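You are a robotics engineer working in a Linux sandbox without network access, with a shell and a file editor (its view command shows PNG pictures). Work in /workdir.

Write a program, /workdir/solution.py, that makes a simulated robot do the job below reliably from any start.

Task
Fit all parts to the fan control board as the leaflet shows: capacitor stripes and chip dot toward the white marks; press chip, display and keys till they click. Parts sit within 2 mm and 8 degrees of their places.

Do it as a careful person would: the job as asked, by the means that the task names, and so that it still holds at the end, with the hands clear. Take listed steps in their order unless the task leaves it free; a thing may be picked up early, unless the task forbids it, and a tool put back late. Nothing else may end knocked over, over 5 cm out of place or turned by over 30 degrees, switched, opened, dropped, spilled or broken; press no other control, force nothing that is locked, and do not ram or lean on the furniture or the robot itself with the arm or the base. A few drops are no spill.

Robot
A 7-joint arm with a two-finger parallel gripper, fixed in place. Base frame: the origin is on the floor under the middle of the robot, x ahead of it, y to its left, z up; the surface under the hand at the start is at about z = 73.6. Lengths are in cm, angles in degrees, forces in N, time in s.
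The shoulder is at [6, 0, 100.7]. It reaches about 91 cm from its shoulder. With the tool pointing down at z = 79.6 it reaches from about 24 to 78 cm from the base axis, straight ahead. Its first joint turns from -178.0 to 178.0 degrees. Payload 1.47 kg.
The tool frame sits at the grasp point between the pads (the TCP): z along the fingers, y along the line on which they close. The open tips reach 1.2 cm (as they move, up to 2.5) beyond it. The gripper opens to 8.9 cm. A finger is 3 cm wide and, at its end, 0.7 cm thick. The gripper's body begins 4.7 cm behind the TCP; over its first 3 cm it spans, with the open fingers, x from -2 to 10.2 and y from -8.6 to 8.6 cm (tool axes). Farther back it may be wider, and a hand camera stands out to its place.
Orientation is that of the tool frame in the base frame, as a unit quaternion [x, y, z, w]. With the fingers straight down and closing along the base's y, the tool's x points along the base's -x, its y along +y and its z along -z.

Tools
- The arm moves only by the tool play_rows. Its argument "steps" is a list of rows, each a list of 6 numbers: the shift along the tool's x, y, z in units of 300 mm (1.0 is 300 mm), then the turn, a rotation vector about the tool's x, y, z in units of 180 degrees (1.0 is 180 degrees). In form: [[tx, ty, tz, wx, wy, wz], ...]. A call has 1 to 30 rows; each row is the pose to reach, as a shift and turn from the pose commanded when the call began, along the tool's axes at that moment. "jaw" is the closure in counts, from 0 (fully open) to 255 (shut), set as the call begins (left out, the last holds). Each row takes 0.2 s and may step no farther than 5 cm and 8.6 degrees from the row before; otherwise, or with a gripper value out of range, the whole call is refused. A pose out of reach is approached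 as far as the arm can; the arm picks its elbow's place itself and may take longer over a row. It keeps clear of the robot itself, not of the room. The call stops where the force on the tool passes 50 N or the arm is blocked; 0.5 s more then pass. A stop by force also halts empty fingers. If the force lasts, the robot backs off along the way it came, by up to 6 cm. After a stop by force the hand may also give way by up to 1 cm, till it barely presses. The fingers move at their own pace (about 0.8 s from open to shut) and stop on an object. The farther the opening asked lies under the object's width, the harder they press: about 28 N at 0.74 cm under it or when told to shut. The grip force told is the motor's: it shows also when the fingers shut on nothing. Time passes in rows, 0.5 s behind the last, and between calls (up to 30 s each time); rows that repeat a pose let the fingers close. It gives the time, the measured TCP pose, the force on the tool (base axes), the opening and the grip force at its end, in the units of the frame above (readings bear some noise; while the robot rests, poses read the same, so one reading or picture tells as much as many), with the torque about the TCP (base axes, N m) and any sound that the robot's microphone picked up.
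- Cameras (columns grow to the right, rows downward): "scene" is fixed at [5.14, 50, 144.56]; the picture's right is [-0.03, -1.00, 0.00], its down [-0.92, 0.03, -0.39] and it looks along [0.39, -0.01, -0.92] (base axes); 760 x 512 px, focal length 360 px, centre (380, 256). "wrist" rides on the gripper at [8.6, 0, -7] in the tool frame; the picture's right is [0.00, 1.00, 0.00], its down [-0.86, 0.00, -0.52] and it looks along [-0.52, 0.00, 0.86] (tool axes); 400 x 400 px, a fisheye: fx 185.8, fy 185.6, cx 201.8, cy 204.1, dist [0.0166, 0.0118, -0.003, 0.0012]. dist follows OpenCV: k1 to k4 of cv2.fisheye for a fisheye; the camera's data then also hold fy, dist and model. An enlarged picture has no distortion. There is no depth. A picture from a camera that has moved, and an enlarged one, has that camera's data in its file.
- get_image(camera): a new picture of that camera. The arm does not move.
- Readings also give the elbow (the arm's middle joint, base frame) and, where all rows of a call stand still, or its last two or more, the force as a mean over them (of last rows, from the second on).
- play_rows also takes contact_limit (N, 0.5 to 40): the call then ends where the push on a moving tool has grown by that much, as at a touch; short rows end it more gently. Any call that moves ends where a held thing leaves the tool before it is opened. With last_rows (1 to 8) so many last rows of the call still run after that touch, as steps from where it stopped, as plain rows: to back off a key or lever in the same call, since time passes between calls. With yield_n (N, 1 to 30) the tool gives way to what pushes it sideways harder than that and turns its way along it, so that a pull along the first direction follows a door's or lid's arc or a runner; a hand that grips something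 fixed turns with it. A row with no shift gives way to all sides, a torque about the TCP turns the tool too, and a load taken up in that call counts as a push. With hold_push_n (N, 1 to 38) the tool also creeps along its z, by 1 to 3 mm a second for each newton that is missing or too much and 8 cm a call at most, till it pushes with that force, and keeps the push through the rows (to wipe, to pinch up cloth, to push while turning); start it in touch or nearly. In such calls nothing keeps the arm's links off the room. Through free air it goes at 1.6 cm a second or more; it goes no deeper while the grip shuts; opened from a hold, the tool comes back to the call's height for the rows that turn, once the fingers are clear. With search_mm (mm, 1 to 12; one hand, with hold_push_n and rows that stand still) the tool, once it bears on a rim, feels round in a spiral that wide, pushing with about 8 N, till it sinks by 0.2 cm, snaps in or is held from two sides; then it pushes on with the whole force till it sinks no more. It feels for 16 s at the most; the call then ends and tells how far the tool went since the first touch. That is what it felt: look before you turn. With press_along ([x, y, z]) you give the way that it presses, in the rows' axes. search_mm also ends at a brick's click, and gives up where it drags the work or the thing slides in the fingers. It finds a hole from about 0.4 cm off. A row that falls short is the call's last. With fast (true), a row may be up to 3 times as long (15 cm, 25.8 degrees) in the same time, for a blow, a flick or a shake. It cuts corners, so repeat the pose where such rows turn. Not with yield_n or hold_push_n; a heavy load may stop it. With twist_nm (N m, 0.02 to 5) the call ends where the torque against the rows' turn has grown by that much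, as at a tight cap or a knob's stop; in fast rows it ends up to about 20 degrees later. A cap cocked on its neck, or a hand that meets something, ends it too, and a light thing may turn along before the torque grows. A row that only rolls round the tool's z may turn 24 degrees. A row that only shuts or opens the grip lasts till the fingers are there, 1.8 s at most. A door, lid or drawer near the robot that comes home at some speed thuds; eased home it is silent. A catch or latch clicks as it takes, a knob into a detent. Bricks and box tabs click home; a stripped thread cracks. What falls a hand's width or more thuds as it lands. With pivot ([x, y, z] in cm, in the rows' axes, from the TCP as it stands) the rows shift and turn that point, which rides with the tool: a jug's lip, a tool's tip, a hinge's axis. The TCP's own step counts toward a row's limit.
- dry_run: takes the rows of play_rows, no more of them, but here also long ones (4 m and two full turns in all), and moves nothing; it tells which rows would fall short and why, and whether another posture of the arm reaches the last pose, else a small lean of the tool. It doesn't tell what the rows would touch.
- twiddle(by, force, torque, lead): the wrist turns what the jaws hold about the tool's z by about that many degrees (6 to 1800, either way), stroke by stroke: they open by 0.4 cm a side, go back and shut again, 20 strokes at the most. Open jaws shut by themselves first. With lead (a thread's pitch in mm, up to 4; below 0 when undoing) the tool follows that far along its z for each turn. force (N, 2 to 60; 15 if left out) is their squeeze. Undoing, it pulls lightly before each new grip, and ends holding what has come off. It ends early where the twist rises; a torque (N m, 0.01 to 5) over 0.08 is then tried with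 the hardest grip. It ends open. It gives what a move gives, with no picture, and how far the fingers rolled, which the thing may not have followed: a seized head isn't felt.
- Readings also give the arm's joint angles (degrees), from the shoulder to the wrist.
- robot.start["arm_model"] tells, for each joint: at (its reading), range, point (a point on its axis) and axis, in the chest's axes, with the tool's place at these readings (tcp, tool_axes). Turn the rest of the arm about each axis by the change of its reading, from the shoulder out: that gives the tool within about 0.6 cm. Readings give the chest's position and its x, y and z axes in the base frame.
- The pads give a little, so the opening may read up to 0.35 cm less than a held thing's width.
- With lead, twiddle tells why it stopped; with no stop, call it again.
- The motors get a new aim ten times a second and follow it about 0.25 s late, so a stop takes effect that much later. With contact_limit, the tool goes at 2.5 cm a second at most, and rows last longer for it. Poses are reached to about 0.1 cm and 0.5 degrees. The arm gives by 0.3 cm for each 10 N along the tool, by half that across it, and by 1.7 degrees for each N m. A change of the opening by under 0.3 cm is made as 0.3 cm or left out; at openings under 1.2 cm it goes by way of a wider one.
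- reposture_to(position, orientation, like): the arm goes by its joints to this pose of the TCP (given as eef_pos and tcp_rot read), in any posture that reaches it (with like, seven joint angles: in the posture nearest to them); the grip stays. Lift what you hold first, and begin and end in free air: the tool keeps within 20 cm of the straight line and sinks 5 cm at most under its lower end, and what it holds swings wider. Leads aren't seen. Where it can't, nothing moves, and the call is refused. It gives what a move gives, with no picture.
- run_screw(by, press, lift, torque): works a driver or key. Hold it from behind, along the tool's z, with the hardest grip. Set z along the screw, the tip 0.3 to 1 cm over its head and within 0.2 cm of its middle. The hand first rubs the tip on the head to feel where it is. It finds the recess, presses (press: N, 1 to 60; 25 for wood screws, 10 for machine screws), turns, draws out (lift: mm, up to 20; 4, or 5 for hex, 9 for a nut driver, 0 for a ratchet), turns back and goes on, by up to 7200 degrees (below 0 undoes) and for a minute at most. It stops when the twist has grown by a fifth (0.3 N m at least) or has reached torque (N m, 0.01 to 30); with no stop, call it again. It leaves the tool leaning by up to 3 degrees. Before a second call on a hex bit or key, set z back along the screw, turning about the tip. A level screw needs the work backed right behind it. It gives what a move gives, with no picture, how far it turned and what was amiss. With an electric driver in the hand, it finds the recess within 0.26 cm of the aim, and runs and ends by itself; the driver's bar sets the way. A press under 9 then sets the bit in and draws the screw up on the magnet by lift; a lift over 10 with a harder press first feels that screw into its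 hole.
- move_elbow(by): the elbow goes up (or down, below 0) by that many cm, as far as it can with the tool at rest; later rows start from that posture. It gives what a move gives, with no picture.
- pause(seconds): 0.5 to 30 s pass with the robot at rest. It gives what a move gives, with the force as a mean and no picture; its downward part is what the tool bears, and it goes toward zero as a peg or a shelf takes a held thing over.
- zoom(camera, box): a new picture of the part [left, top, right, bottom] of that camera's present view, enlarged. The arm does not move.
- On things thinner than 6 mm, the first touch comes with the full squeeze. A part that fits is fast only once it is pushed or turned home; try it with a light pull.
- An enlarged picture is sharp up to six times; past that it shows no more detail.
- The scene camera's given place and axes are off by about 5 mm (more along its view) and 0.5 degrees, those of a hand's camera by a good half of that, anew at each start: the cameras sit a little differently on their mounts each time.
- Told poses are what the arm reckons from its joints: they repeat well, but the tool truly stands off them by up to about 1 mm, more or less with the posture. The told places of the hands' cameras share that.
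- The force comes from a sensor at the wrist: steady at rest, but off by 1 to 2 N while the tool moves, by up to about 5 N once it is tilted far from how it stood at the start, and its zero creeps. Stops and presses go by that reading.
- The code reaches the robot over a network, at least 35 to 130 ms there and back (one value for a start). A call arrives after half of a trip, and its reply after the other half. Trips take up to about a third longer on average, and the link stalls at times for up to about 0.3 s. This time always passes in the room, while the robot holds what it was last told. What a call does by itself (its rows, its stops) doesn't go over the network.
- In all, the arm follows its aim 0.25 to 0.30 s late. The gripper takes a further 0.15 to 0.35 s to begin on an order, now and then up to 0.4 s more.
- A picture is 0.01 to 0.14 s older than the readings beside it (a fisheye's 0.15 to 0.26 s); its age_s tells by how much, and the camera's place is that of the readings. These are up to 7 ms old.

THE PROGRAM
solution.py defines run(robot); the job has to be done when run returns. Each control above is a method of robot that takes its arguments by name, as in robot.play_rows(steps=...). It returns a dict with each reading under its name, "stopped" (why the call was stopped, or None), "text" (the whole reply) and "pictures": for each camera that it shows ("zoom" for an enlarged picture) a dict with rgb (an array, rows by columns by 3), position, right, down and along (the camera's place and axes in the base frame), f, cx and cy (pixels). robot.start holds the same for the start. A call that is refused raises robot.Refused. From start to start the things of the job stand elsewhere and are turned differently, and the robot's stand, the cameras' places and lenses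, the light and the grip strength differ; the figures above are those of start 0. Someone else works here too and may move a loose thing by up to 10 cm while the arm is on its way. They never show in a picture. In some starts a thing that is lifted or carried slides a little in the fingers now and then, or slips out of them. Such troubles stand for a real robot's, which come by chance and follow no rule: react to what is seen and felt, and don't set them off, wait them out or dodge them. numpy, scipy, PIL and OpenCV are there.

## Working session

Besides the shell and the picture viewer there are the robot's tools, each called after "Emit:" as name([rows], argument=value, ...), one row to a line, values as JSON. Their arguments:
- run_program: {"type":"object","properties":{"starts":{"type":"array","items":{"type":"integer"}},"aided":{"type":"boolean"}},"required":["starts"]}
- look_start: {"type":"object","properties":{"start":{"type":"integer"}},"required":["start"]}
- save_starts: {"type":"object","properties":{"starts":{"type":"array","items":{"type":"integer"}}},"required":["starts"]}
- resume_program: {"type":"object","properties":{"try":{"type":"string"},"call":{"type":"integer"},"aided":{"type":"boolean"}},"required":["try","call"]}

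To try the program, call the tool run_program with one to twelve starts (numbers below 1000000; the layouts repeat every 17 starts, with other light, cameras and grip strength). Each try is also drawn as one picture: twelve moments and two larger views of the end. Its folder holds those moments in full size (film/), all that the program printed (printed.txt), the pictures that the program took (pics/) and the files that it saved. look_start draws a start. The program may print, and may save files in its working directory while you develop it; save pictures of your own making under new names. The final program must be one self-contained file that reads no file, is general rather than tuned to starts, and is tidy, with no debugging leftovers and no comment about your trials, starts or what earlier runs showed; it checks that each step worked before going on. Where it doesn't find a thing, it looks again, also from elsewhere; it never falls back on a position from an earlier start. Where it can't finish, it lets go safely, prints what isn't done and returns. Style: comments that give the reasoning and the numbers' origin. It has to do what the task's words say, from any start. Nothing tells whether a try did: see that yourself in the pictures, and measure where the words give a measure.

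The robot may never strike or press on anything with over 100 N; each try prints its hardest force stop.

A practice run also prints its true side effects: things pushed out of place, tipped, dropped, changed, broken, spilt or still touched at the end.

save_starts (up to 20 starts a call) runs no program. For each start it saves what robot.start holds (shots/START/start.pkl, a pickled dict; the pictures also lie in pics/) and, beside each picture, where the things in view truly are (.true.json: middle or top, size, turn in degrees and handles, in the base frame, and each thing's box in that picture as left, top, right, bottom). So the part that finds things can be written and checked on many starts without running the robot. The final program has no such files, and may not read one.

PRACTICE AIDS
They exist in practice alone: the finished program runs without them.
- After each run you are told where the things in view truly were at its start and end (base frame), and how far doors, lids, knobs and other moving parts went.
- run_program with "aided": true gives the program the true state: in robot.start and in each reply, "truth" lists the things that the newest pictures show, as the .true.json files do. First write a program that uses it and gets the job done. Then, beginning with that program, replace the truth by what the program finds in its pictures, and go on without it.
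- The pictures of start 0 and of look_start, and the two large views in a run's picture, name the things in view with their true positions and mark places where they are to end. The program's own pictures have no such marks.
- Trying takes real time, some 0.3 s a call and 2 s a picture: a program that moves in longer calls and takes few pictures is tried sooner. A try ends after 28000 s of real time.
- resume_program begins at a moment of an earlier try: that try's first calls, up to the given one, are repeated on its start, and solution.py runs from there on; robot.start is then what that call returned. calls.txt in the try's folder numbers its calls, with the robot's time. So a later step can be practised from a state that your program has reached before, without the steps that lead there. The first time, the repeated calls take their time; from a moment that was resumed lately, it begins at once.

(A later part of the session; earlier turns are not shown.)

```bash
cd /workdir; wc -l src/*.py dev/*.py; cat src/00_head.py src/10_geometry.py src/20_models.py
```

```text
    14 src/00_head.py
   145 src/10_geometry.py
   147 src/20_models.py
   130 src/22_parts.py
   114 src/25_hand.py
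   132 src/30_view.py
    73 src/40_fit.py
   190 src/45_identify.py
   135 src/50_arm.py
    42 src/55_eyes.py
   108 src/60_furniture.py
    81 src/62_board.py
   107 src/64_patches.py
    68 src/70_world.py
   170 src/80_lookout.py
   224 src/82_grips.py
    69 dev/ba.py
    44 dev/base0.py
    78 dev/base1.py
    16 dev/base2.py
    38 dev/cal0.py
    36 dev/common.py
    82 dev/dims.py
    43 dev/dims2.py
    10 dev/ed.py
    35 dev/hook.py
    17 dev/mont.py
    26 dev/p1.py
     8 dev/q1.py
    15 dev/q2.py
     4 dev/q3.py
    22 dev/q4.py
    18 dev/q5.py
    17 dev/r1.py
    12 dev/r10.py
    16 dev/r11.py
     9 dev/r2.py
     5 dev/r3.py
    25 dev/r4.py
    10 dev/r5.py
    10 dev/r6.py
    15 dev/r7.py
    10 dev/r8.py
    13 dev/r9.py
    21 dev/t1.py
    31 dev/t10.py
    18 dev/t11.py
    10 dev/t12.py
    29 dev/t2.py
    29 dev/t3.py
    15 dev/t3b.py
    41 dev/t4.py
    31 dev/t5.py
    26 dev/t6.py
     7 dev/t7.py
    15 dev/t8.py
    18 dev/t9.py
  2874 total
"""Fits all twenty parts to the fan control board, in the leaflet's order."""

from collections import namedtuple
from copy import copy
from functools import cached_property, lru_cache
from heapq import heappop, heappush
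from itertools import product

import cv2
import numpy as np
from scipy import ndimage
from scipy.optimize import least_squares
from scipy.spatial import ConvexHull
from scipy.spatial.transform import Rotation


# ---------------------------------------------------------------------------
# Geometry. Lengths are cm, angles degrees, poses 4 x 4 matrices.
# ---------------------------------------------------------------------------

inv, norm = np.linalg.inv, np.linalg.norm
UP = np.array([0.0, 0.0, 1.0])


def rot(vector):
    return cv2.Rodrigues(np.radians(np.array(vector, float)))[0]


def turns(axis, angles):
    """Rotation matrices about the x, y or z axis (0, 1, 2), one for each angle."""
    a = np.radians(angles)
    i, j = (axis + 1) % 3, (axis + 2) % 3
    R = np.zeros(np.shape(a) + (3, 3))
    R[..., axis, axis] = 1
    R[..., i, i] = R[..., j, j] = np.cos(a)
    R[..., j, i], R[..., i, j] = np.sin(a), -np.sin(a)
    return R


def wrap(angle):
    return (angle + 180) % 360 - 180


def rotvec(matrix):
    return Rotation.from_matrix(matrix[:3, :3]).as_rotvec(degrees=True)


def pose(place=(0, 0, 0), axes=np.eye(3)):
    T = np.eye(4)
    T[:3, :3], T[:3, 3] = axes[:3, :3], place
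    return T


def spin(angle):
    return pose(axes=rot(UP * angle))


def raised(T, height):
    return pose(UP * height) @ T


def apply(T, points):
    return np.asarray(points, float) @ T[:3, :3].T + T[:3, 3]


def unit(v):
    return v / np.maximum(norm(v, axis=-1, keepdims=True), 1e-9)


def heading(v):
    return np.degrees(np.arctan2(v[1], v[0]))


def angle_between(a, b):
    return np.degrees(np.arccos(np.clip(unit(a) @ unit(b), -1, 1)))


def swing(a, b):
    """The shortest turn, as a rotation vector, that takes direction a to b."""
    return unit(np.cross(a, b)) * angle_between(a, b)


def ring(angles):
    a = np.radians(angles)
    return np.stack([np.cos(a), np.sin(a), np.zeros_like(a)], -1)


def grid(*axes):
    return np.stack(np.meshgrid(*axes, indexing="ij"), -1).reshape(-1, len(axes))


def spaced(half, pitch):
    """Middles of equal cells, about one pitch long, that fill -half..half."""
    n = max(1, round(2 * half / pitch))
    return ((np.arange(n) + 0.5) / n * 2 - 1) * half


Solid = namedtuple("Solid", "centre half round colour")


def box(length, width, low, high, colour=None, x=0.0, y=0.0):
    return Solid(np.array([x, y, (low + high) / 2]),
                 np.array([length, width, high - low]) / 2, False, colour)


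def drum(diameter, low, high, colour=None, x=0.0, y=0.0):
    return box(diameter, diameter, low, high, colour, x, y)._replace(round=True)


class Bodies:
    """Placed boxes and drums, for clearances and for lines of sight."""

    def __init__(self, placed):
        """placed: pairs of a pose and the solids that ride on it."""
        rows = [(inv(T @ pose(s.centre)), s) for T, solids in placed for s in solids]
        self.count = len(rows)
        self.frames = np.array([T[:3] for T, _ in rows], np.float32).reshape(-1, 3, 4)
        self.half = np.array([s.half for _, s in rows], np.float32).reshape(-1, 3, 1)
        self.round = np.array([s.round for _, s in rows], bool)

    def local(self, points, some=slice(None)):
        """The points in each solid's frame: solids x 3 x points."""
        frames = self.frames[some]
        return frames[:, :, :3] @ np.asarray(points, np.float32).T + frames[:, :, 3:]

    def distances(self, points, some=slice(None)):
        """Signed distances: solids x points."""
        p, r = self.local(points, some), self.round[some]
        p[r, 0], p[r, 1] = np.hypot(p[r, 0], p[r, 1]), 0
        out = np.abs(p) - self.half[some]
        return np.sqrt((np.maximum(out, 0) ** 2).sum(1)) + np.minimum(out.max(1), 0)

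    def distance(self, points, most=3.0):
        """Each point's distance from the nearest solid, as far as it matters."""
        flat = np.reshape(points, (-1, 3))
        middle = flat.mean(0)
        near = self.distances([middle])[:, 0] < norm(flat - middle, axis=1).max() + most
        return self.distances(flat, near).min(0, initial=most).reshape(np.shape(points)[:-1])

    def entries(self, eye, points, grow=0.0):
        """Where the lines from the eye (0) to the points (1) enter each solid."""
        start = self.local([eye])
        way = self.local(points) - start + 1e-7
        half = self.half + grow
        a, b = (-half - start) / way, (half - start) / way
        enter, leave = np.minimum(a, b), np.maximum(a, b)
        r = self.round
        if r.any():
            s, w = start[r, :2], way[r, :2]
            speed = (w * w).sum(1, keepdims=True)
            nearest = -(s * w).sum(1, keepdims=True) / speed
            room = half[r, :1] ** 2 - ((s + nearest * w) ** 2).sum(1, keepdims=True)
            span = np.sign(room) * np.sqrt(np.abs(room) / speed)
            enter[r, :2], leave[r, :2] = nearest - span, nearest + span
        enter, leave = enter.max(1), leave.min(1)
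        return np.where((enter < leave) & (enter > 0), enter, np.inf)

    def hide(self, eye, points, grow=0.0):
        return (self.entries(eye, points, grow) < 1).any(0)


# ---------------------------------------------------------------------------
# Shapes. A part's frame lies in the middle of the face that it sits on, z up, pins
# below; x runs along the board, toward the white marks, once the part is fitted.
# ---------------------------------------------------------------------------

PIN_LENGTH, PIN_RADIUS = 0.5, 0.045
BEVEL = 0.015  # edges are rounded, so they show this far inside


def surface(solid, pitch, rim=True):
    """Points over a solid's faces; with rim, its edges and corners are among them."""
    def steps(half):
        if rim:
            return np.linspace(-half, half, int(np.ceil(2 * half / pitch)) + 1)
        return spaced(half, pitch)

    x, y, z = solid.half
    ends = grid(steps(x), steps(y), (-z, z))
    if solid.round:
        around = ring(spaced(180, min(np.degrees(pitch / x), 90))) * x
        faces = [ends[norm(ends[:, :2], axis=1) < 0.85 * x]] + [around + UP * h for h in steps(z)]
    else:
        faces = [ends, grid((-x, x), steps(y), steps(z)), grid(steps(x), (-y, y), steps(z))]
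    return np.unique(np.vstack(faces).round(4), axis=0) + solid.centre


class Shape:
    """Boxes and drums with marks on them, and the edges that these show a camera."""

    def __init__(self, name, solids, pins=(), discs=(), lines=(), prints=(), stripe=0,
                 period=180, hull=None, pitch=0.13):
        """pins: x, y. discs: x, radius (on the top). lines: pairs of points.
        prints: points and their shades, for marks that tell which way round the part is.
        stripe: half angle of a stripe on the +x side.
        period: the turn about z after which the part fits again (0: any turn).
        hull: the solids that fingers meet, where these differ from those seen.
        pitch: the spacing of points along the edges.
        """
        self.name, self.solids, self.pitch = name, solids, pitch
        self.prints, self.stripe, self.period = prints, stripe, period
        self.pins = [drum(2 * PIN_RADIUS, -PIN_LENGTH, 0, None, x, y) for x, y in pins]
        self.hull = (hull or solids) + self.pins
        self.round = solids[0].round
        self.reversible = len(solids) == 1 or self.hull[0].round or len(solids) == 8
        self.half = np.max([np.abs(s.centre[:2]) + s.half[:2] for s in solids], 0)
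        self.height = max(s.centre[2] + s.half[2] for s in solids)
        self.foot = min(s.centre[2] - s.half[2] for s in self.hull)
        self.middle = UP * self.height / 2
        self.radius = np.hypot(self.half[0] if self.round else norm(self.half),
                               self.height / 2 - self.foot)
        self.bodies = Bodies([(pose(), solids)])
        edges = [self.real_edges(s) for s in solids] + [self.line(a, b) for a, b in lines]
        for x, radius in discs:
            out = ring(spaced(180, np.degrees(pitch / radius)))
            edges.append((out * radius + [x, 0, self.height], np.cross(UP, out)))
        self.points, self.tangents = (np.vstack(e) for e in zip(*edges))

    def misfit(self, A, B):
        """The angle between two poses, leaving out turns that don't matter for this part."""
        if not self.period:
            return angle_between(A[:3, 2], B[:3, 2])
        return min(norm(rotvec(inv(A) @ B @ spin(roll))) for roll in range(0, 360, self.period))

    def line(self, a, b, pitch=None):
        a, b = np.array(a, float), np.array(b, float)
        steps = spaced(norm(b - a) / 2, pitch or self.pitch)[:, None]
        return (a + b) / 2 + steps * unit(b - a), np.ones_like(steps) * unit(b - a)

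    def real_edges(self, solid):
        """Points and tangents on a solid's edges, save those buried or flush in its like."""
        rows = []
        if solid.round:
            out = ring(spaced(180, np.degrees(self.pitch / solid.half[0])))
            rows = [((n + side * UP) * solid.half, n, side * UP) for n in out for side in (-1, 1)]
        else:
            for k, s, t in product(range(3), (-1, 1), (-1, 1)):
                along, n, m = np.roll(np.eye(3), -k, 0) * [[1], [s], [t]]
                rows += [((n + m) * solid.half + along * d, n, m)
                         for d in spaced(solid.half[k], self.pitch)]
        points, n, m = (np.array(column) for column in zip(*rows))
        points = points + solid.centre
        colours = np.array([str(s.colour) for s in self.solids])
        around = []
        for s, t in ((1, 1), (1, -1), (-1, 1)):
            d = self.bodies.distances(points + 0.01 * (s * n + t * m))
            around.append(np.where(d.min(0) < 0, colours[d.argmin(0)], ""))
        filled = (np.array(around) != "").sum(0)
        flush = (filled == 1) & (np.array(around) == str(solid.colour)).any(0)
        keep = (filled < 3) & ~flush
        points -= BEVEL * (n + m) * (filled == 0)[:, None]
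        return points[keep], np.cross(n, m)[keep]

    def limbs(self, solid, eye, pitch=None, short=0.0):
        """The two lines along which a drum's side turns away from the eye."""
        toward = (eye - solid.centre)[:2]
        off = np.degrees(np.arccos(min(1.0, solid.half[0] / (norm(toward) + 1e-9))))
        sides = solid.centre + ring(heading(toward) + np.array([-off, off])) * solid.half[0]
        return [self.line(p - UP * (solid.half[2] - short), p + UP * solid.half[2], pitch)
                for p in sides]

    def edges(self, X, eye, pins_only=False):
        """Points and tangents (base frame) of the edges that the part shows at pose X."""
        eye = apply(inv(X), eye)
        edges = [e for pin in self.pins for e in self.limbs(pin, eye, 0.07, short=0.15)]
        if not pins_only:
            edges.append((self.points, self.tangents))
            edges += [e for s in self.solids if s.round for e in self.limbs(s, eye)]
            for p in ring(np.array([-1, 1]) * self.stripe) * self.half[0] if self.stripe else ():
                if angle_between(p, (eye - p) * [1, 1, 0]) < 70:
                    edges.append(self.line(p + 0.3 * UP, p + (self.height - 0.1) * UP))
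        points, tangents = (np.vstack(e) for e in zip(*edges))
        seen = ~self.bodies.hide(eye, points, -BEVEL - 0.008)
        return apply(X, points[seen]), tangents[seen] @ X[:3, :3].T

    def skin(self, X, eye):
        """Points (base frame) that fill the part's outline evenly, and the colour at each."""
        eye = apply(inv(X), eye)
        steps = spaced(self.radius, self.radius / 9)
        ends = self.middle + grid(steps, steps, [0]) @ rot(swing(UP, eye - self.middle)).T
        entries = self.bodies.entries(eye, ends, -0.04)
        hit = np.isfinite(entries.min(0))
        points = eye + (ends - eye)[hit] * entries.min(0)[hit, None]
        colours = np.array([s.colour for s in self.solids], object)[entries.argmin(0)[hit]]
        if self.stripe:
            lid = (norm(points[:, :2], axis=1) < 0.71 * self.half[0]) & (points[:, 2] > 1)
            colours[lid | (np.abs(heading(points.T)) < self.stripe) & (points[:, 2] > 0.1)] = "silver"
        return apply(X, points), colours

    @cached_property
    def rests(self):
        """Poses in which the part stays on a level floor, each with the tilt that upsets it."""
        corners = []
        for s in self.hull:
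            flat = ring(spaced(180, 15)) if s.round else grid((-1, 1), (-1, 1), [0])
            corners += [s.centre + (flat * (s.half[0] > PIN_RADIUS) + side * UP) * s.half
                        for side in (-1, 1)]
        corners = np.vstack(corners) - self.middle
        found = []
        for face in np.unique(ConvexHull(corners).equations.round(4), axis=0):
            R = rot(swing(face[:3] + [0, 1e-6, 0], -UP))
            foot = corners[np.abs(corners @ face[:3] + face[3]) < 0.002] @ R[:2].T
            upset = heading([-face[3], -ConvexHull(foot).equations[:, 2].max()])
            if upset > 6:
                found.append((pose(-UP * face[3] - R @ self.middle, R), upset))
        return found
```

```bash
cd /workdir; cat src/22_parts.py src/25_hand.py src/30_view.py
```

```text
# ---------------------------------------------------------------------------
# The kit. Sizes and places were measured in calibrated close-up pictures.
# ---------------------------------------------------------------------------

def pair(spacing):
    return [(-spacing / 2, 0), (spacing / 2, 0)]


def lettering(z, *rows):
    """Light print on a top, in cells of 0.04 x 0.084 cm."""
    xs, ys = spaced(0.02 * len(rows[0]), 0.04), 0.03 - spaced(0.042 * len(rows), 0.084)
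    shades = np.array([[" .+#".index(cell) for cell in row] for row in rows])
    return grid(xs, ys, [z]), shades.T.ravel()


def capacitor(name, diameter, height, spacing, colour):
    """A can with a silver top, a dark cross on that, and a light stripe."""
    radius, stripe = diameter / 2, 35
    out = ring(spaced(180, 4))
    sleeve = np.vstack([out * radius * r + UP * height * h
                        for r, h in ((1, 0.3), (1, 0.8), (0.8, 1), (0.9, 1))])
    top = np.vstack([out * radius * r + UP * height for r in (0.35, 0.5)])
    cross = -np.exp(-((np.abs(top[:, 0]) - np.abs(top[:, 1])) / 0.05) ** 2)
    return Shape(name, [drum(diameter - 0.02, 0, height, colour)], pair(spacing),
                 discs=[(0, 0.71 * radius)], stripe=stripe, period=360,
                 prints=[(sleeve, np.abs(heading(sleeve.T)) < stripe), (top, cross)])


def chip():
    ends = np.vstack([ring(spaced(180, 20)) * 0.15 + [x, 0, 0.5] for x in (-1.45, 1.45)])
    body = box(3.7, 1.42, 0, 0.5, "black")
    return Shape("chip", [body], discs=[(-1.45, 0.24)], prints=[(ends, ends[:, 0] < 0)],
                 period=360, hull=[body, box(3.4, 1.4, -0.4, 0)])


def display():
    frame = [[-1.2, -0.9, 0.8], [1.2, -0.9, 0.8], [1.2, 0.9, 0.8], [-1.2, 0.9, 0.8]]
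    digits = [([s * x, -0.6, 0.8], [s * x, 0.6, 0.8]) for s in (-1, 1) for x in (0.8, 0.93)]
    body = box(2.5, 1.9, 0, 0.8, "white")
    return Shape("display", [body, box(2.4, 1.8, 0.76, 0.815, "glass")], period=360,
                 lines=[*zip(frame, np.roll(frame, 1, 0)), *digits],
                 hull=[body, box(2.2, 1.6, -0.4, 0)])


CHIP, DISPLAY = chip(), display()
WHITE_KEY = Shape("white key", [drum(1.23, 0, 1.1, "white")], period=0)
RED_KEY = Shape("red key", [drum(1.5, 0, 1.1, "red")], period=0)
TERMINAL = Shape(
    "terminal strip",
    [box(2.4, 1.2, 0, 1.05, "green")]
    + [box(0.11, 1.2, 1.05, 1.5, "green", x=0.762 * k) for k in (-1.5, -0.5, 0.5, 1.5)]
    + [drum(0.55, 1.05, 1.32, "metal", x=0.762 * k) for k in (-1, 0, 1)],
    [(0.762 * k, 0) for k in (-1, 0, 1)], hull=[box(2.4, 1.2, 0, 1.5)])
BUZZER = Shape("buzzer", [drum(1.7, 0, 1.2, "black")], pair(0.76), discs=[(0, 0.15)])
RELAY = Shape(
    "relay", [box(1.9, 1.55, 0, 1.55, "blue")], [(-0.65, 0), (0.65, 0.5), (0.65, -0.5)],
    period=360, prints=[lettering(1.55, "   ... ....   .. ..    ..  ...     ..   ",
                                        "  .+#+.#++#. .#+.++  .+#+ +#.#+    ##.  ",
                                        "   .#+ ..#+   +#+#.    #+.#+ ++   +#++  ",
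                                        "   .#+ +#+    .##+     #+.#+ #+   ##+#. ",
                                        "   .+.+##+.    +#.     ++ +#+#.  .+. +. ")])
PURPLE = capacitor("purple capacitor", 1.25, 2.0, 0.52, "purple")
BROWN = capacitor("brown capacitor", 1.6, 2.6, 0.75, "brown")
CHOKE = Shape(
    "choke",
    [drum(1.5, 0, 0.3, "iron"), drum(1.44, 0.3, 1.6, "copper"), drum(1.5, 1.6, 1.9, "iron")],
    pair(0.75), hull=[drum(1.5, 0, 1.9)])
YELLOW = Shape("yellow capacitor", [box(2.6, 1.1, 0, 1.9, "yellow")], pair(2.25))
GREY = Shape("grey capacitor", [box(3.2, 1.4, 0, 2.4, "grey")], pair(2.75))
COOLER = Shape(
    "cooler",
    [box(2.3, 0.23, 0, 2.5, "metal")]
    + [box(0.11, 1.6, 0, 2.5, "metal", x=0.365 * k) for k in range(-3, 4)],
    pair(1.8), hull=[box(2.3, 1.6, 0, 2.5)])
TRANSFORMER = Shape(
    "transformer",
    [box(3.0, 2.6, 0, 0.45, "black"), box(3.2, 1.2, 0.45, 2.8, "iron"),
     box(2.0, 2.55, 0.45, 2.3, "yellow")],
    [(-1.0, -0.9), (1.0, -0.9), (-0.5, 0.9), (0.5, 0.9)], period=360,
    prints=[lettering(2.8, "    .++.  .++.  .++.   .+  +.        .+. .+++.   .+. .+.   ",
                           "   .+ .#..+ .#..#  #.  .#..#.   .   .+#+.+#.+#+  .#+ +#.   ",
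                           "     .+.   .+. +#  #+   #++#    .     #+   .++    .#.++    ",
                           "    ++.   ++.  +#  #+   +##+          #+  .#+      ###.    ",
                           "   .##++ .##++  +##+    .##.   .+.    ++ .##++.    +#+     ")])
PARTS = [DISPLAY, CHIP, WHITE_KEY, RED_KEY, TERMINAL, BUZZER, RELAY, PURPLE, BROWN, CHOKE,
         YELLOW, GREY, COOLER, TRANSFORMER]
CLICKING = (DISPLAY, CHIP, WHITE_KEY, RED_KEY)

# The leaflet's steps 2 to 10: each part with its seat in the board's frame. That frame lies
# in the middle of the board's top, x toward the keys, y toward the transformer's row.
STEPS = [
    [(DISPLAY, (-10.3, -3.6, 0.45)), (CHIP, (-5.4, -3.6, 0.45))],
    [(WHITE_KEY, (x, -3.6, 0.37)) for x in (5.1, 7.8, 10.5)] + [(RED_KEY, (2.2, -3.6, 0.37))],
    [(TERMINAL, (-10.3, 3.6, 0)), (BUZZER, (-1.2, -3.6, 0))],
    [(RELAY, (x, 0, 0)) for x in (-10.3, -6.8, -3.3)],
    [(PURPLE, (x, 0, 0)) for x in (7.1, 10.2)],
    [(BROWN, (x, -0.2, 0)) for x in (0.3, 3.8)],
    [(CHOKE, (-2.7, 3.6, 0)), (YELLOW, (-6.3, 3.6, 0))],
    [(GREY, (10.2, 3.6, 0)), (COOLER, (5.8, 3.6, 0))],
    [(TRANSFORMER, (1.3, 3.6, 0))],
]
SEATS = [entry for step in STEPS for entry in step]
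HOLES = np.array([seat + pin.centre * [1, 1, 0] for shape, seat in SEATS for pin in shape.pins])
WHITE_MARKS = np.array([np.add(seat, [0.45, side * 0.5, 0]) for shape, seat in SEATS
                        if shape.stripe for side in (-1, 1)])

BOARD_HEIGHT = 3.2
BOARD = Shape(
    "board",
    [box(25, 11, -0.2, 0, "board"), box(28.4, 13.2, -BOARD_HEIGHT, -2.75, "metal")]
    + [box(1.45, 11.9, -2.75, 0.14, "black", x=x) for x in (-13.22, 13.22)]
    + [drum(0.95, 0.14, 0.5, "metal", x, y) for x in (-13.27, 13.27) for y in (-4.5, 4.5)]
    + [box(2.6, 2, 0, 0.45, "black", -10.3, -3.6), box(3.9, 2, 0, 0.45, "black", -5.4, -3.6)]
    + [solid for x in (2.2, 5.1, 7.8, 10.5) for solid in
       (box(1.2, 1.2, 0, 0.37, "metal", x, -3.6), drum(0.45, 0.37, 0.75, "yellow", x, -3.6))],
    pitch=0.6)
BOARD.hull.append(box(23, 0.3, 0, 0.22, y=-1.9))  # the row of small resistors
PAD = Shape("pad", [box(16.45, 22, 0.4, 1.4, "foam"), box(17.2, 22.8, 0, 0.4, "black")], pitch=0.6)
# The leaflet's frame lies in its face, at the middle of its foot; it leans 30 degrees back.
LEAFLET = Shape("leaflet", [box(42.2, 30, -0.1, 0, "white", y=15)], pitch=0.9,
                lines=[([x, 0.8, 0], [x, 27.2, 0]) for x in (-10.1, 0, 10.1)]
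                + [([-20, y, 0], [20, y, 0]) for y in (0.8, 9.6, 18.4, 27.2)],
                hull=[box(42.6, 30.6, -1.0, 0.1, y=15)])
LEAFLET_STAND = [box(43, 20.5, 0, 0.4, y=10), box(30, 10, 0, 14, y=14)]
LEAFLET_STANCE = pose(UP * 0.3, rot([60, 0, 0]))
TABLE = Shape("table", [box(144, 79, -3, 0, "wood")], pitch=1.5)
# The table stands in a corner of the room.
WALLS = [box(10, 300, -50, 150, x=76), box(300, 10, -50, 150, y=43.5)]


# ---------------------------------------------------------------------------
# The robot's own body
# ---------------------------------------------------------------------------

# From the robot's arm model, with all joints at zero.
SHOULDER = np.array([6.0, 0.0, 100.7])
UPPER_ARM, FOREARM, WRIST = np.array([[5.25, 0, 29.3], [-7.75, 0, 34.25], [-7.6, 0, 24.65]])
LOWEST, HIGHEST = np.array([[-175, -116, -175, -3, -175, -95, -175],
                            [175, 118, 175, 181, 175, 178, 175]])
# The robot's column, and the scene camera's mast behind it, which the elbow cannot pass.
MAST = np.array([-9.0, 19.0])
STAND = pose(), [drum(20, 55, 109, None, *SHOULDER[:2]), drum(8, 55, 150, None, *MAST)]
# The wrist camera in the tool frame, as its pictures tell it.
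MOUNT = pose([8.61, -0.02, -7.02], rot([0, -31.13, 0]) @ rot(UP * 90))
FULL_WIDTH = 8.87
FINGER_WIDTH, FINGER_END = 3.0, 0.7
PAD_SETBACK = 0.1  # the rubber ends this far short of the tip


def tip_reach(width):
    """How far the tips stand past the TCP; measured by touching the table."""
    return np.interp(width, [0, 1.2, 2.4, 3.4, 4.4, FULL_WIDTH], [2.44, 2.52, 2.54, 2.5, 2.41, 1.2])


def hand_solids(width):
    """Finger ends, the rest of the gripper and the camera; measured in side views."""
    tip = tip_reach(width)
    knuckle = np.interp(width, [0, 3, FULL_WIDTH], [5.8, 6.4, 8.6]) - width / 2

    def both(thickness, low, high, length=FINGER_WIDTH):
        return [box(length, thickness, low, high, y=s * (width + thickness) / 2) for s in (-1, 1)]

    ends = both(FINGER_END, tip - 1.7, tip) + both(1.15, tip - 3.6, tip - 1.7)
    gripper = (both(2.4, tip - 5.2, tip - 3.6) + both(3.6, tip - 7, tip - 5.2)
               + both(knuckle, -9, tip - 7, 3.6)
               + [box(4, 9.6, -8, -4.7), box(7.4, 9.6, -15, -8), box(3, 3.3, -12.7, -8.7, x=-4)])
    camera = [box(2.6, 2.6, -9.4, -6.4, x=9.1), box(6, 1.6, -14, -8.6, x=6.5)]
    return ends, gripper, camera


@lru_cache(maxsize=None)
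def hand_points(width):
    """Points over the finger ends and over all else, finely enough to catch a part's corner."""
    ends, gripper, camera = hand_solids(width)
    return (np.vstack([surface(s, p) for s, p in zip(ends, (0.35, 0.35, 0.6, 0.6))]),
            np.vstack([surface(s, 1.5) for s in gripper + camera]))


def forward(joints):
    """The tool's pose, and centres and radii of balls that enclose the arm's links."""
    q = joints
    upper = turns(2, q[0]) @ turns(1, q[1]) @ turns(2, q[2])
    fore = upper @ turns(1, q[3])
    last = fore @ turns(2, q[4]) @ turns(1, q[5])
    elbow = SHOULDER + upper @ UPPER_ARM
    wrist = elbow + fore @ FOREARM
    tool = pose(wrist + last @ WRIST, last @ turns(2, q[6] + 180))
    balls = np.vstack([elbow, wrist - np.outer([0, 7, 14, 21, 28], fore[:, 2]),
                       apply(tool, np.outer([-17, -21, -25], UP))])
    return tool, balls, np.array([7, 6.5, 5.5, 5.5, 5.5, 5.5, 5.5, 4.8, 4.8])


def postures(tool, rolls):
    """The arm's postures for a tool pose, two for each angle of the last joint, and their strain.

    The last joint's angle places the wrist, its distance from the shoulder gives the
    elbow's angle, and the other joints follow in closed form.
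    """
    def pitch(v):
        return np.degrees(np.arctan2(v[..., 0], v[..., 2]))

    q7 = np.repeat(rolls, 2)
    last = tool[:3, :3] @ turns(2, -q7 - 180)
    back = (SHOULDER - tool[:3, 3]) @ last + WRIST
    a, b = norm(UPPER_ARM), norm(FOREARM)
    bend = np.degrees(np.arccos(np.clip(((back ** 2).sum(1) - a * a - b * b) / (2 * a * b), -1, 1)))
    q4 = bend + pitch(UPPER_ARM) - pitch(FOREARM)
    plain = -FOREARM - UPPER_ARM @ turns(1, q4)
    sine = -back[:, 1] / plain[:, 0]
    q5 = np.degrees(np.arcsin(np.clip(sine, -1, 1)))
    q5[1::2] = 180 - q5[1::2]
    plain[:, 0] *= np.cos(np.radians(q5))
    q6 = pitch(plain) - pitch(back)
    upper = last @ turns(1, -q6) @ turns(2, -q5) @ turns(1, -q4)
    sign = -np.sign(upper[:, 2, 0])
    q = wrap(np.c_[heading(upper[:, :, 2].T * sign), sign * angle_between(upper[:, :, 2], UP),
                   heading([-upper[:, 2, 0] * sign, upper[:, 2, 1] * sign]), q4, q5, q6, q7])
    room = np.minimum(q - LOWEST, HIGHEST - q).min(1)
    # Least strain: the elbow straight above, the wrist not flipped, no joint near its stop.
    strain = (2 * np.abs(upper[:, 2, 1]) + np.abs(q[:, 2]) / 200 + (q[:, 4] / 170) ** 4
              + np.exp(-room / 8) + np.exp(-bend / 12))
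    able = (np.abs(sine) < 1) & (bend > 12) & (room > 3) & (upper[:, 2, 2] > -0.2)
    able &= norm((SHOULDER + upper @ UPPER_ARM)[:, :2] - MAST, axis=1) > 12.6
    return q, np.where(able & (np.abs(upper[:, 2, 1]) < 0.6), strain, np.inf)


def best_posture(tool, fine=False):
    q, strain = postures(tool, np.arange(-171.0, 172, 2))
    if fine:
        q, strain = postures(tool, q[strain.argmin(), 6] + np.linspace(-2, 2, 81))
    return q[strain.argmin()], strain.min()


def body_gap(bodies, tool, width, joints):
    """The least distance of the gripper (less its finger ends), camera and arm from the bodies."""
    _, balls, radii = forward(joints)
    return min(bodies.distance(apply(tool, hand_points(round(width, 1))[1])).min(),
               (bodies.distance(balls, 10.0) - radii).min() + 0.5)


def finger_gap(bodies, tool, width):
    return bodies.distance(apply(tool, hand_points(round(width, 1))[0])).min()


# ---------------------------------------------------------------------------
# Pictures
# ---------------------------------------------------------------------------

def camera_pose(picture):
    u, _, v = np.linalg.svd(np.array([picture[k] for k in ("right", "down", "along")]).T)
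    return pose(picture["position"], u @ v)


def to_pixels(lens, p):
    """Camera-frame points to array indices (the told centres count from the corner)."""
    if lens.get("model") == "fisheye":
        radius = np.hypot(p[..., 0], p[..., 1]) + 1e-9
        angle = np.arctan2(radius, p[..., 2])
        gain = angle * np.polyval([*lens["dist"][::-1], 1], angle ** 2) / radius
    else:
        gain = 1 / np.maximum(p[..., 2], 1e-3)
    return (p[..., :2] * gain[..., None] * [lens["f"], lens.get("fy", lens["f"])]
            + [lens["cx"] - 0.5, lens["cy"] - 0.5])


def sample(image, pixels):
    """Bilinear samples at a two-dimensional array of pixel places."""
    return cv2.remap(image, pixels.astype(np.float32), None, cv2.INTER_LINEAR,
                     borderMode=cv2.BORDER_REPLICATE)


def blur(image, sigma):
    return cv2.GaussianBlur(image, (0, 0), sigma)


def tones(rgb):
    """Log brightness, log red/green and log blue/green: shade changes only the first."""
    r, g, b = np.moveaxis(np.log(np.asarray(rgb, np.float32) + 12), -1, 0)
    return np.stack([(r + g + b) / 3, r - g, b - g], -1)


class View:
    """A white-balanced picture, its camera, and the hand that blocks part of it."""

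    # Brightness and two colour differences; the latter weigh more, as shadows lack them.
    OPPONENT = np.array([[0.33, 0.34, 0.33], [1.0, -1.0, 0.0], [-0.4, -0.4, 0.8]], np.float32)

    def __init__(self, rgb, lens, camera, hand, valid=None):
        self.rgb, self.lens, self.hand = rgb, lens, hand
        self.valid = np.ones(rgb.shape[:2], bool) if valid is None else valid
        self.set_camera(camera)

    def set_camera(self, camera):
        self.camera, self.eye, self.inverse = camera, camera[:3, 3], inv(camera)

    def project(self, points):
        return to_pixels(self.lens, apply(self.inverse, points))

    def rays(self, pixels):
        flat = (np.asarray(pixels) + 0.5 - [self.lens["cx"], self.lens["cy"]]) / self.lens["f"]
        return flat @ self.camera[:3, :2].T + self.camera[:3, 2]

    def on_plane(self, pixels, height):
        rays = self.rays(pixels)
        return self.eye + rays * (height - self.eye[2]) / rays[..., 2:]

    def scale(self, point):
        """Pixels per cm at a point."""
        return self.lens["f"] / max(apply(self.inverse, point)[2], 1.0)

    def shows(self, points, others=None):
        """Which points lie in the picture, clear of the hand and of other bodies."""
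        rows, columns = self.valid.shape
        u, v = np.round(np.clip(self.project(points), -1, 9999)).astype(int).T
        seen = (u > 1) & (v > 1) & (u < columns - 2) & (v < rows - 2)
        seen[seen] = self.valid[v[seen], u[seen]]
        for bodies, grow in ((self.hand, 0.0), (others, -0.04)):
            if bodies is not None and bodies.count and seen.any():
                seen[seen] = ~bodies.hide(self.eye, points[seen], grow)
        return seen

    @cached_property
    def open(self):
        """The pixels that look past the hand, the picture's border left out."""
        n = len(self.rgb)
        points = self.eye + 30 * self.rays(grid(range(2, n, 4), range(2, n, 4))[:, ::-1])
        free = ~self.hand.hide(self.eye, points, 0.3).reshape(n // 4, -1)
        return ndimage.binary_erosion(np.kron(free, np.ones((4, 4))), iterations=2)

    def from_above(self, centre, half, scale):
        """The same picture as if the camera had looked straight down.

        A square of the level plane through the centre fills it at the given pixels
        per cm, so a thing that slides on that plane only shifts in the picture.
        """
        n = 2 * round(half * scale) + 1
        offset = (self.eye - centre) * scale
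        lens = {"f": offset[2], "cx": n / 2 + offset[0], "cy": n / 2 - offset[1]}
        flat = View(np.zeros((n, n, 3)), lens, pose(self.eye, rot([180, 0, 0])), None)
        points = flat.on_plane(grid(range(n), range(n))[:, ::-1], centre[2])
        shrink = self.lens["f"] / norm(self.eye - centre) / scale
        source = blur(self.rgb, 0.4 * shrink) if shrink > 1.3 else self.rgb
        flat.rgb = sample(source, self.project(points).reshape(n, n, 2))
        coarse = points.reshape(n, n, 3)[1::3, 1::3]
        seen = self.shows(coarse.reshape(-1, 3)).reshape(coarse.shape[:2]).astype(np.uint8)
        flat.valid = cv2.erode(cv2.resize(seen, (n, n)), np.ones((5, 5))) > 0
        return flat

    @cached_property
    def brightness(self):
        return np.median(tones(self.rgb[self.open][::7])[:, 0]) if self.open.any() else 5.0

    def tones_at(self, points):
        return tones(sample(self.rgb, self.project(points)[None])[0]) - [self.brightness, 0, 0]

    @cached_property
    def slopes(self):
        """Entries xx, xy and yy of the colour gradient's outer product."""
        image = blur(self.rgb @ self.OPPONENT.T, 0.8)
        dx, dy = (cv2.Scharr(image, cv2.CV_32F, *way, scale=1 / 32) for way in ((1, 0), (0, 1)))
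        return np.stack([(dx * dx).sum(2), (dx * dy).sum(2), (dy * dy).sum(2)], -1)

    @cached_property
    def grain(self):
        """The gradient that noise and plain texture give."""
        strength = np.sqrt(self.slopes[..., 0] + self.slopes[..., 2])[self.valid]
        return max(np.percentile(strength, 40), 0.4) if strength.size else 1.0

    def slope_across(self, pixels, normals):
        """Gradient along each row's normal, less what belongs to edges that run otherwise."""
        xx, xy, yy = np.moveaxis(sample(self.slopes, pixels), -1, 0)
        nx, ny = normals.T[:, :, None]
        across = np.maximum(xx * nx * nx + 2 * xy * nx * ny + yy * ny * ny, 0)
        return np.sqrt(across) * (across / (xx + yy + 1e-6)) ** 2
```

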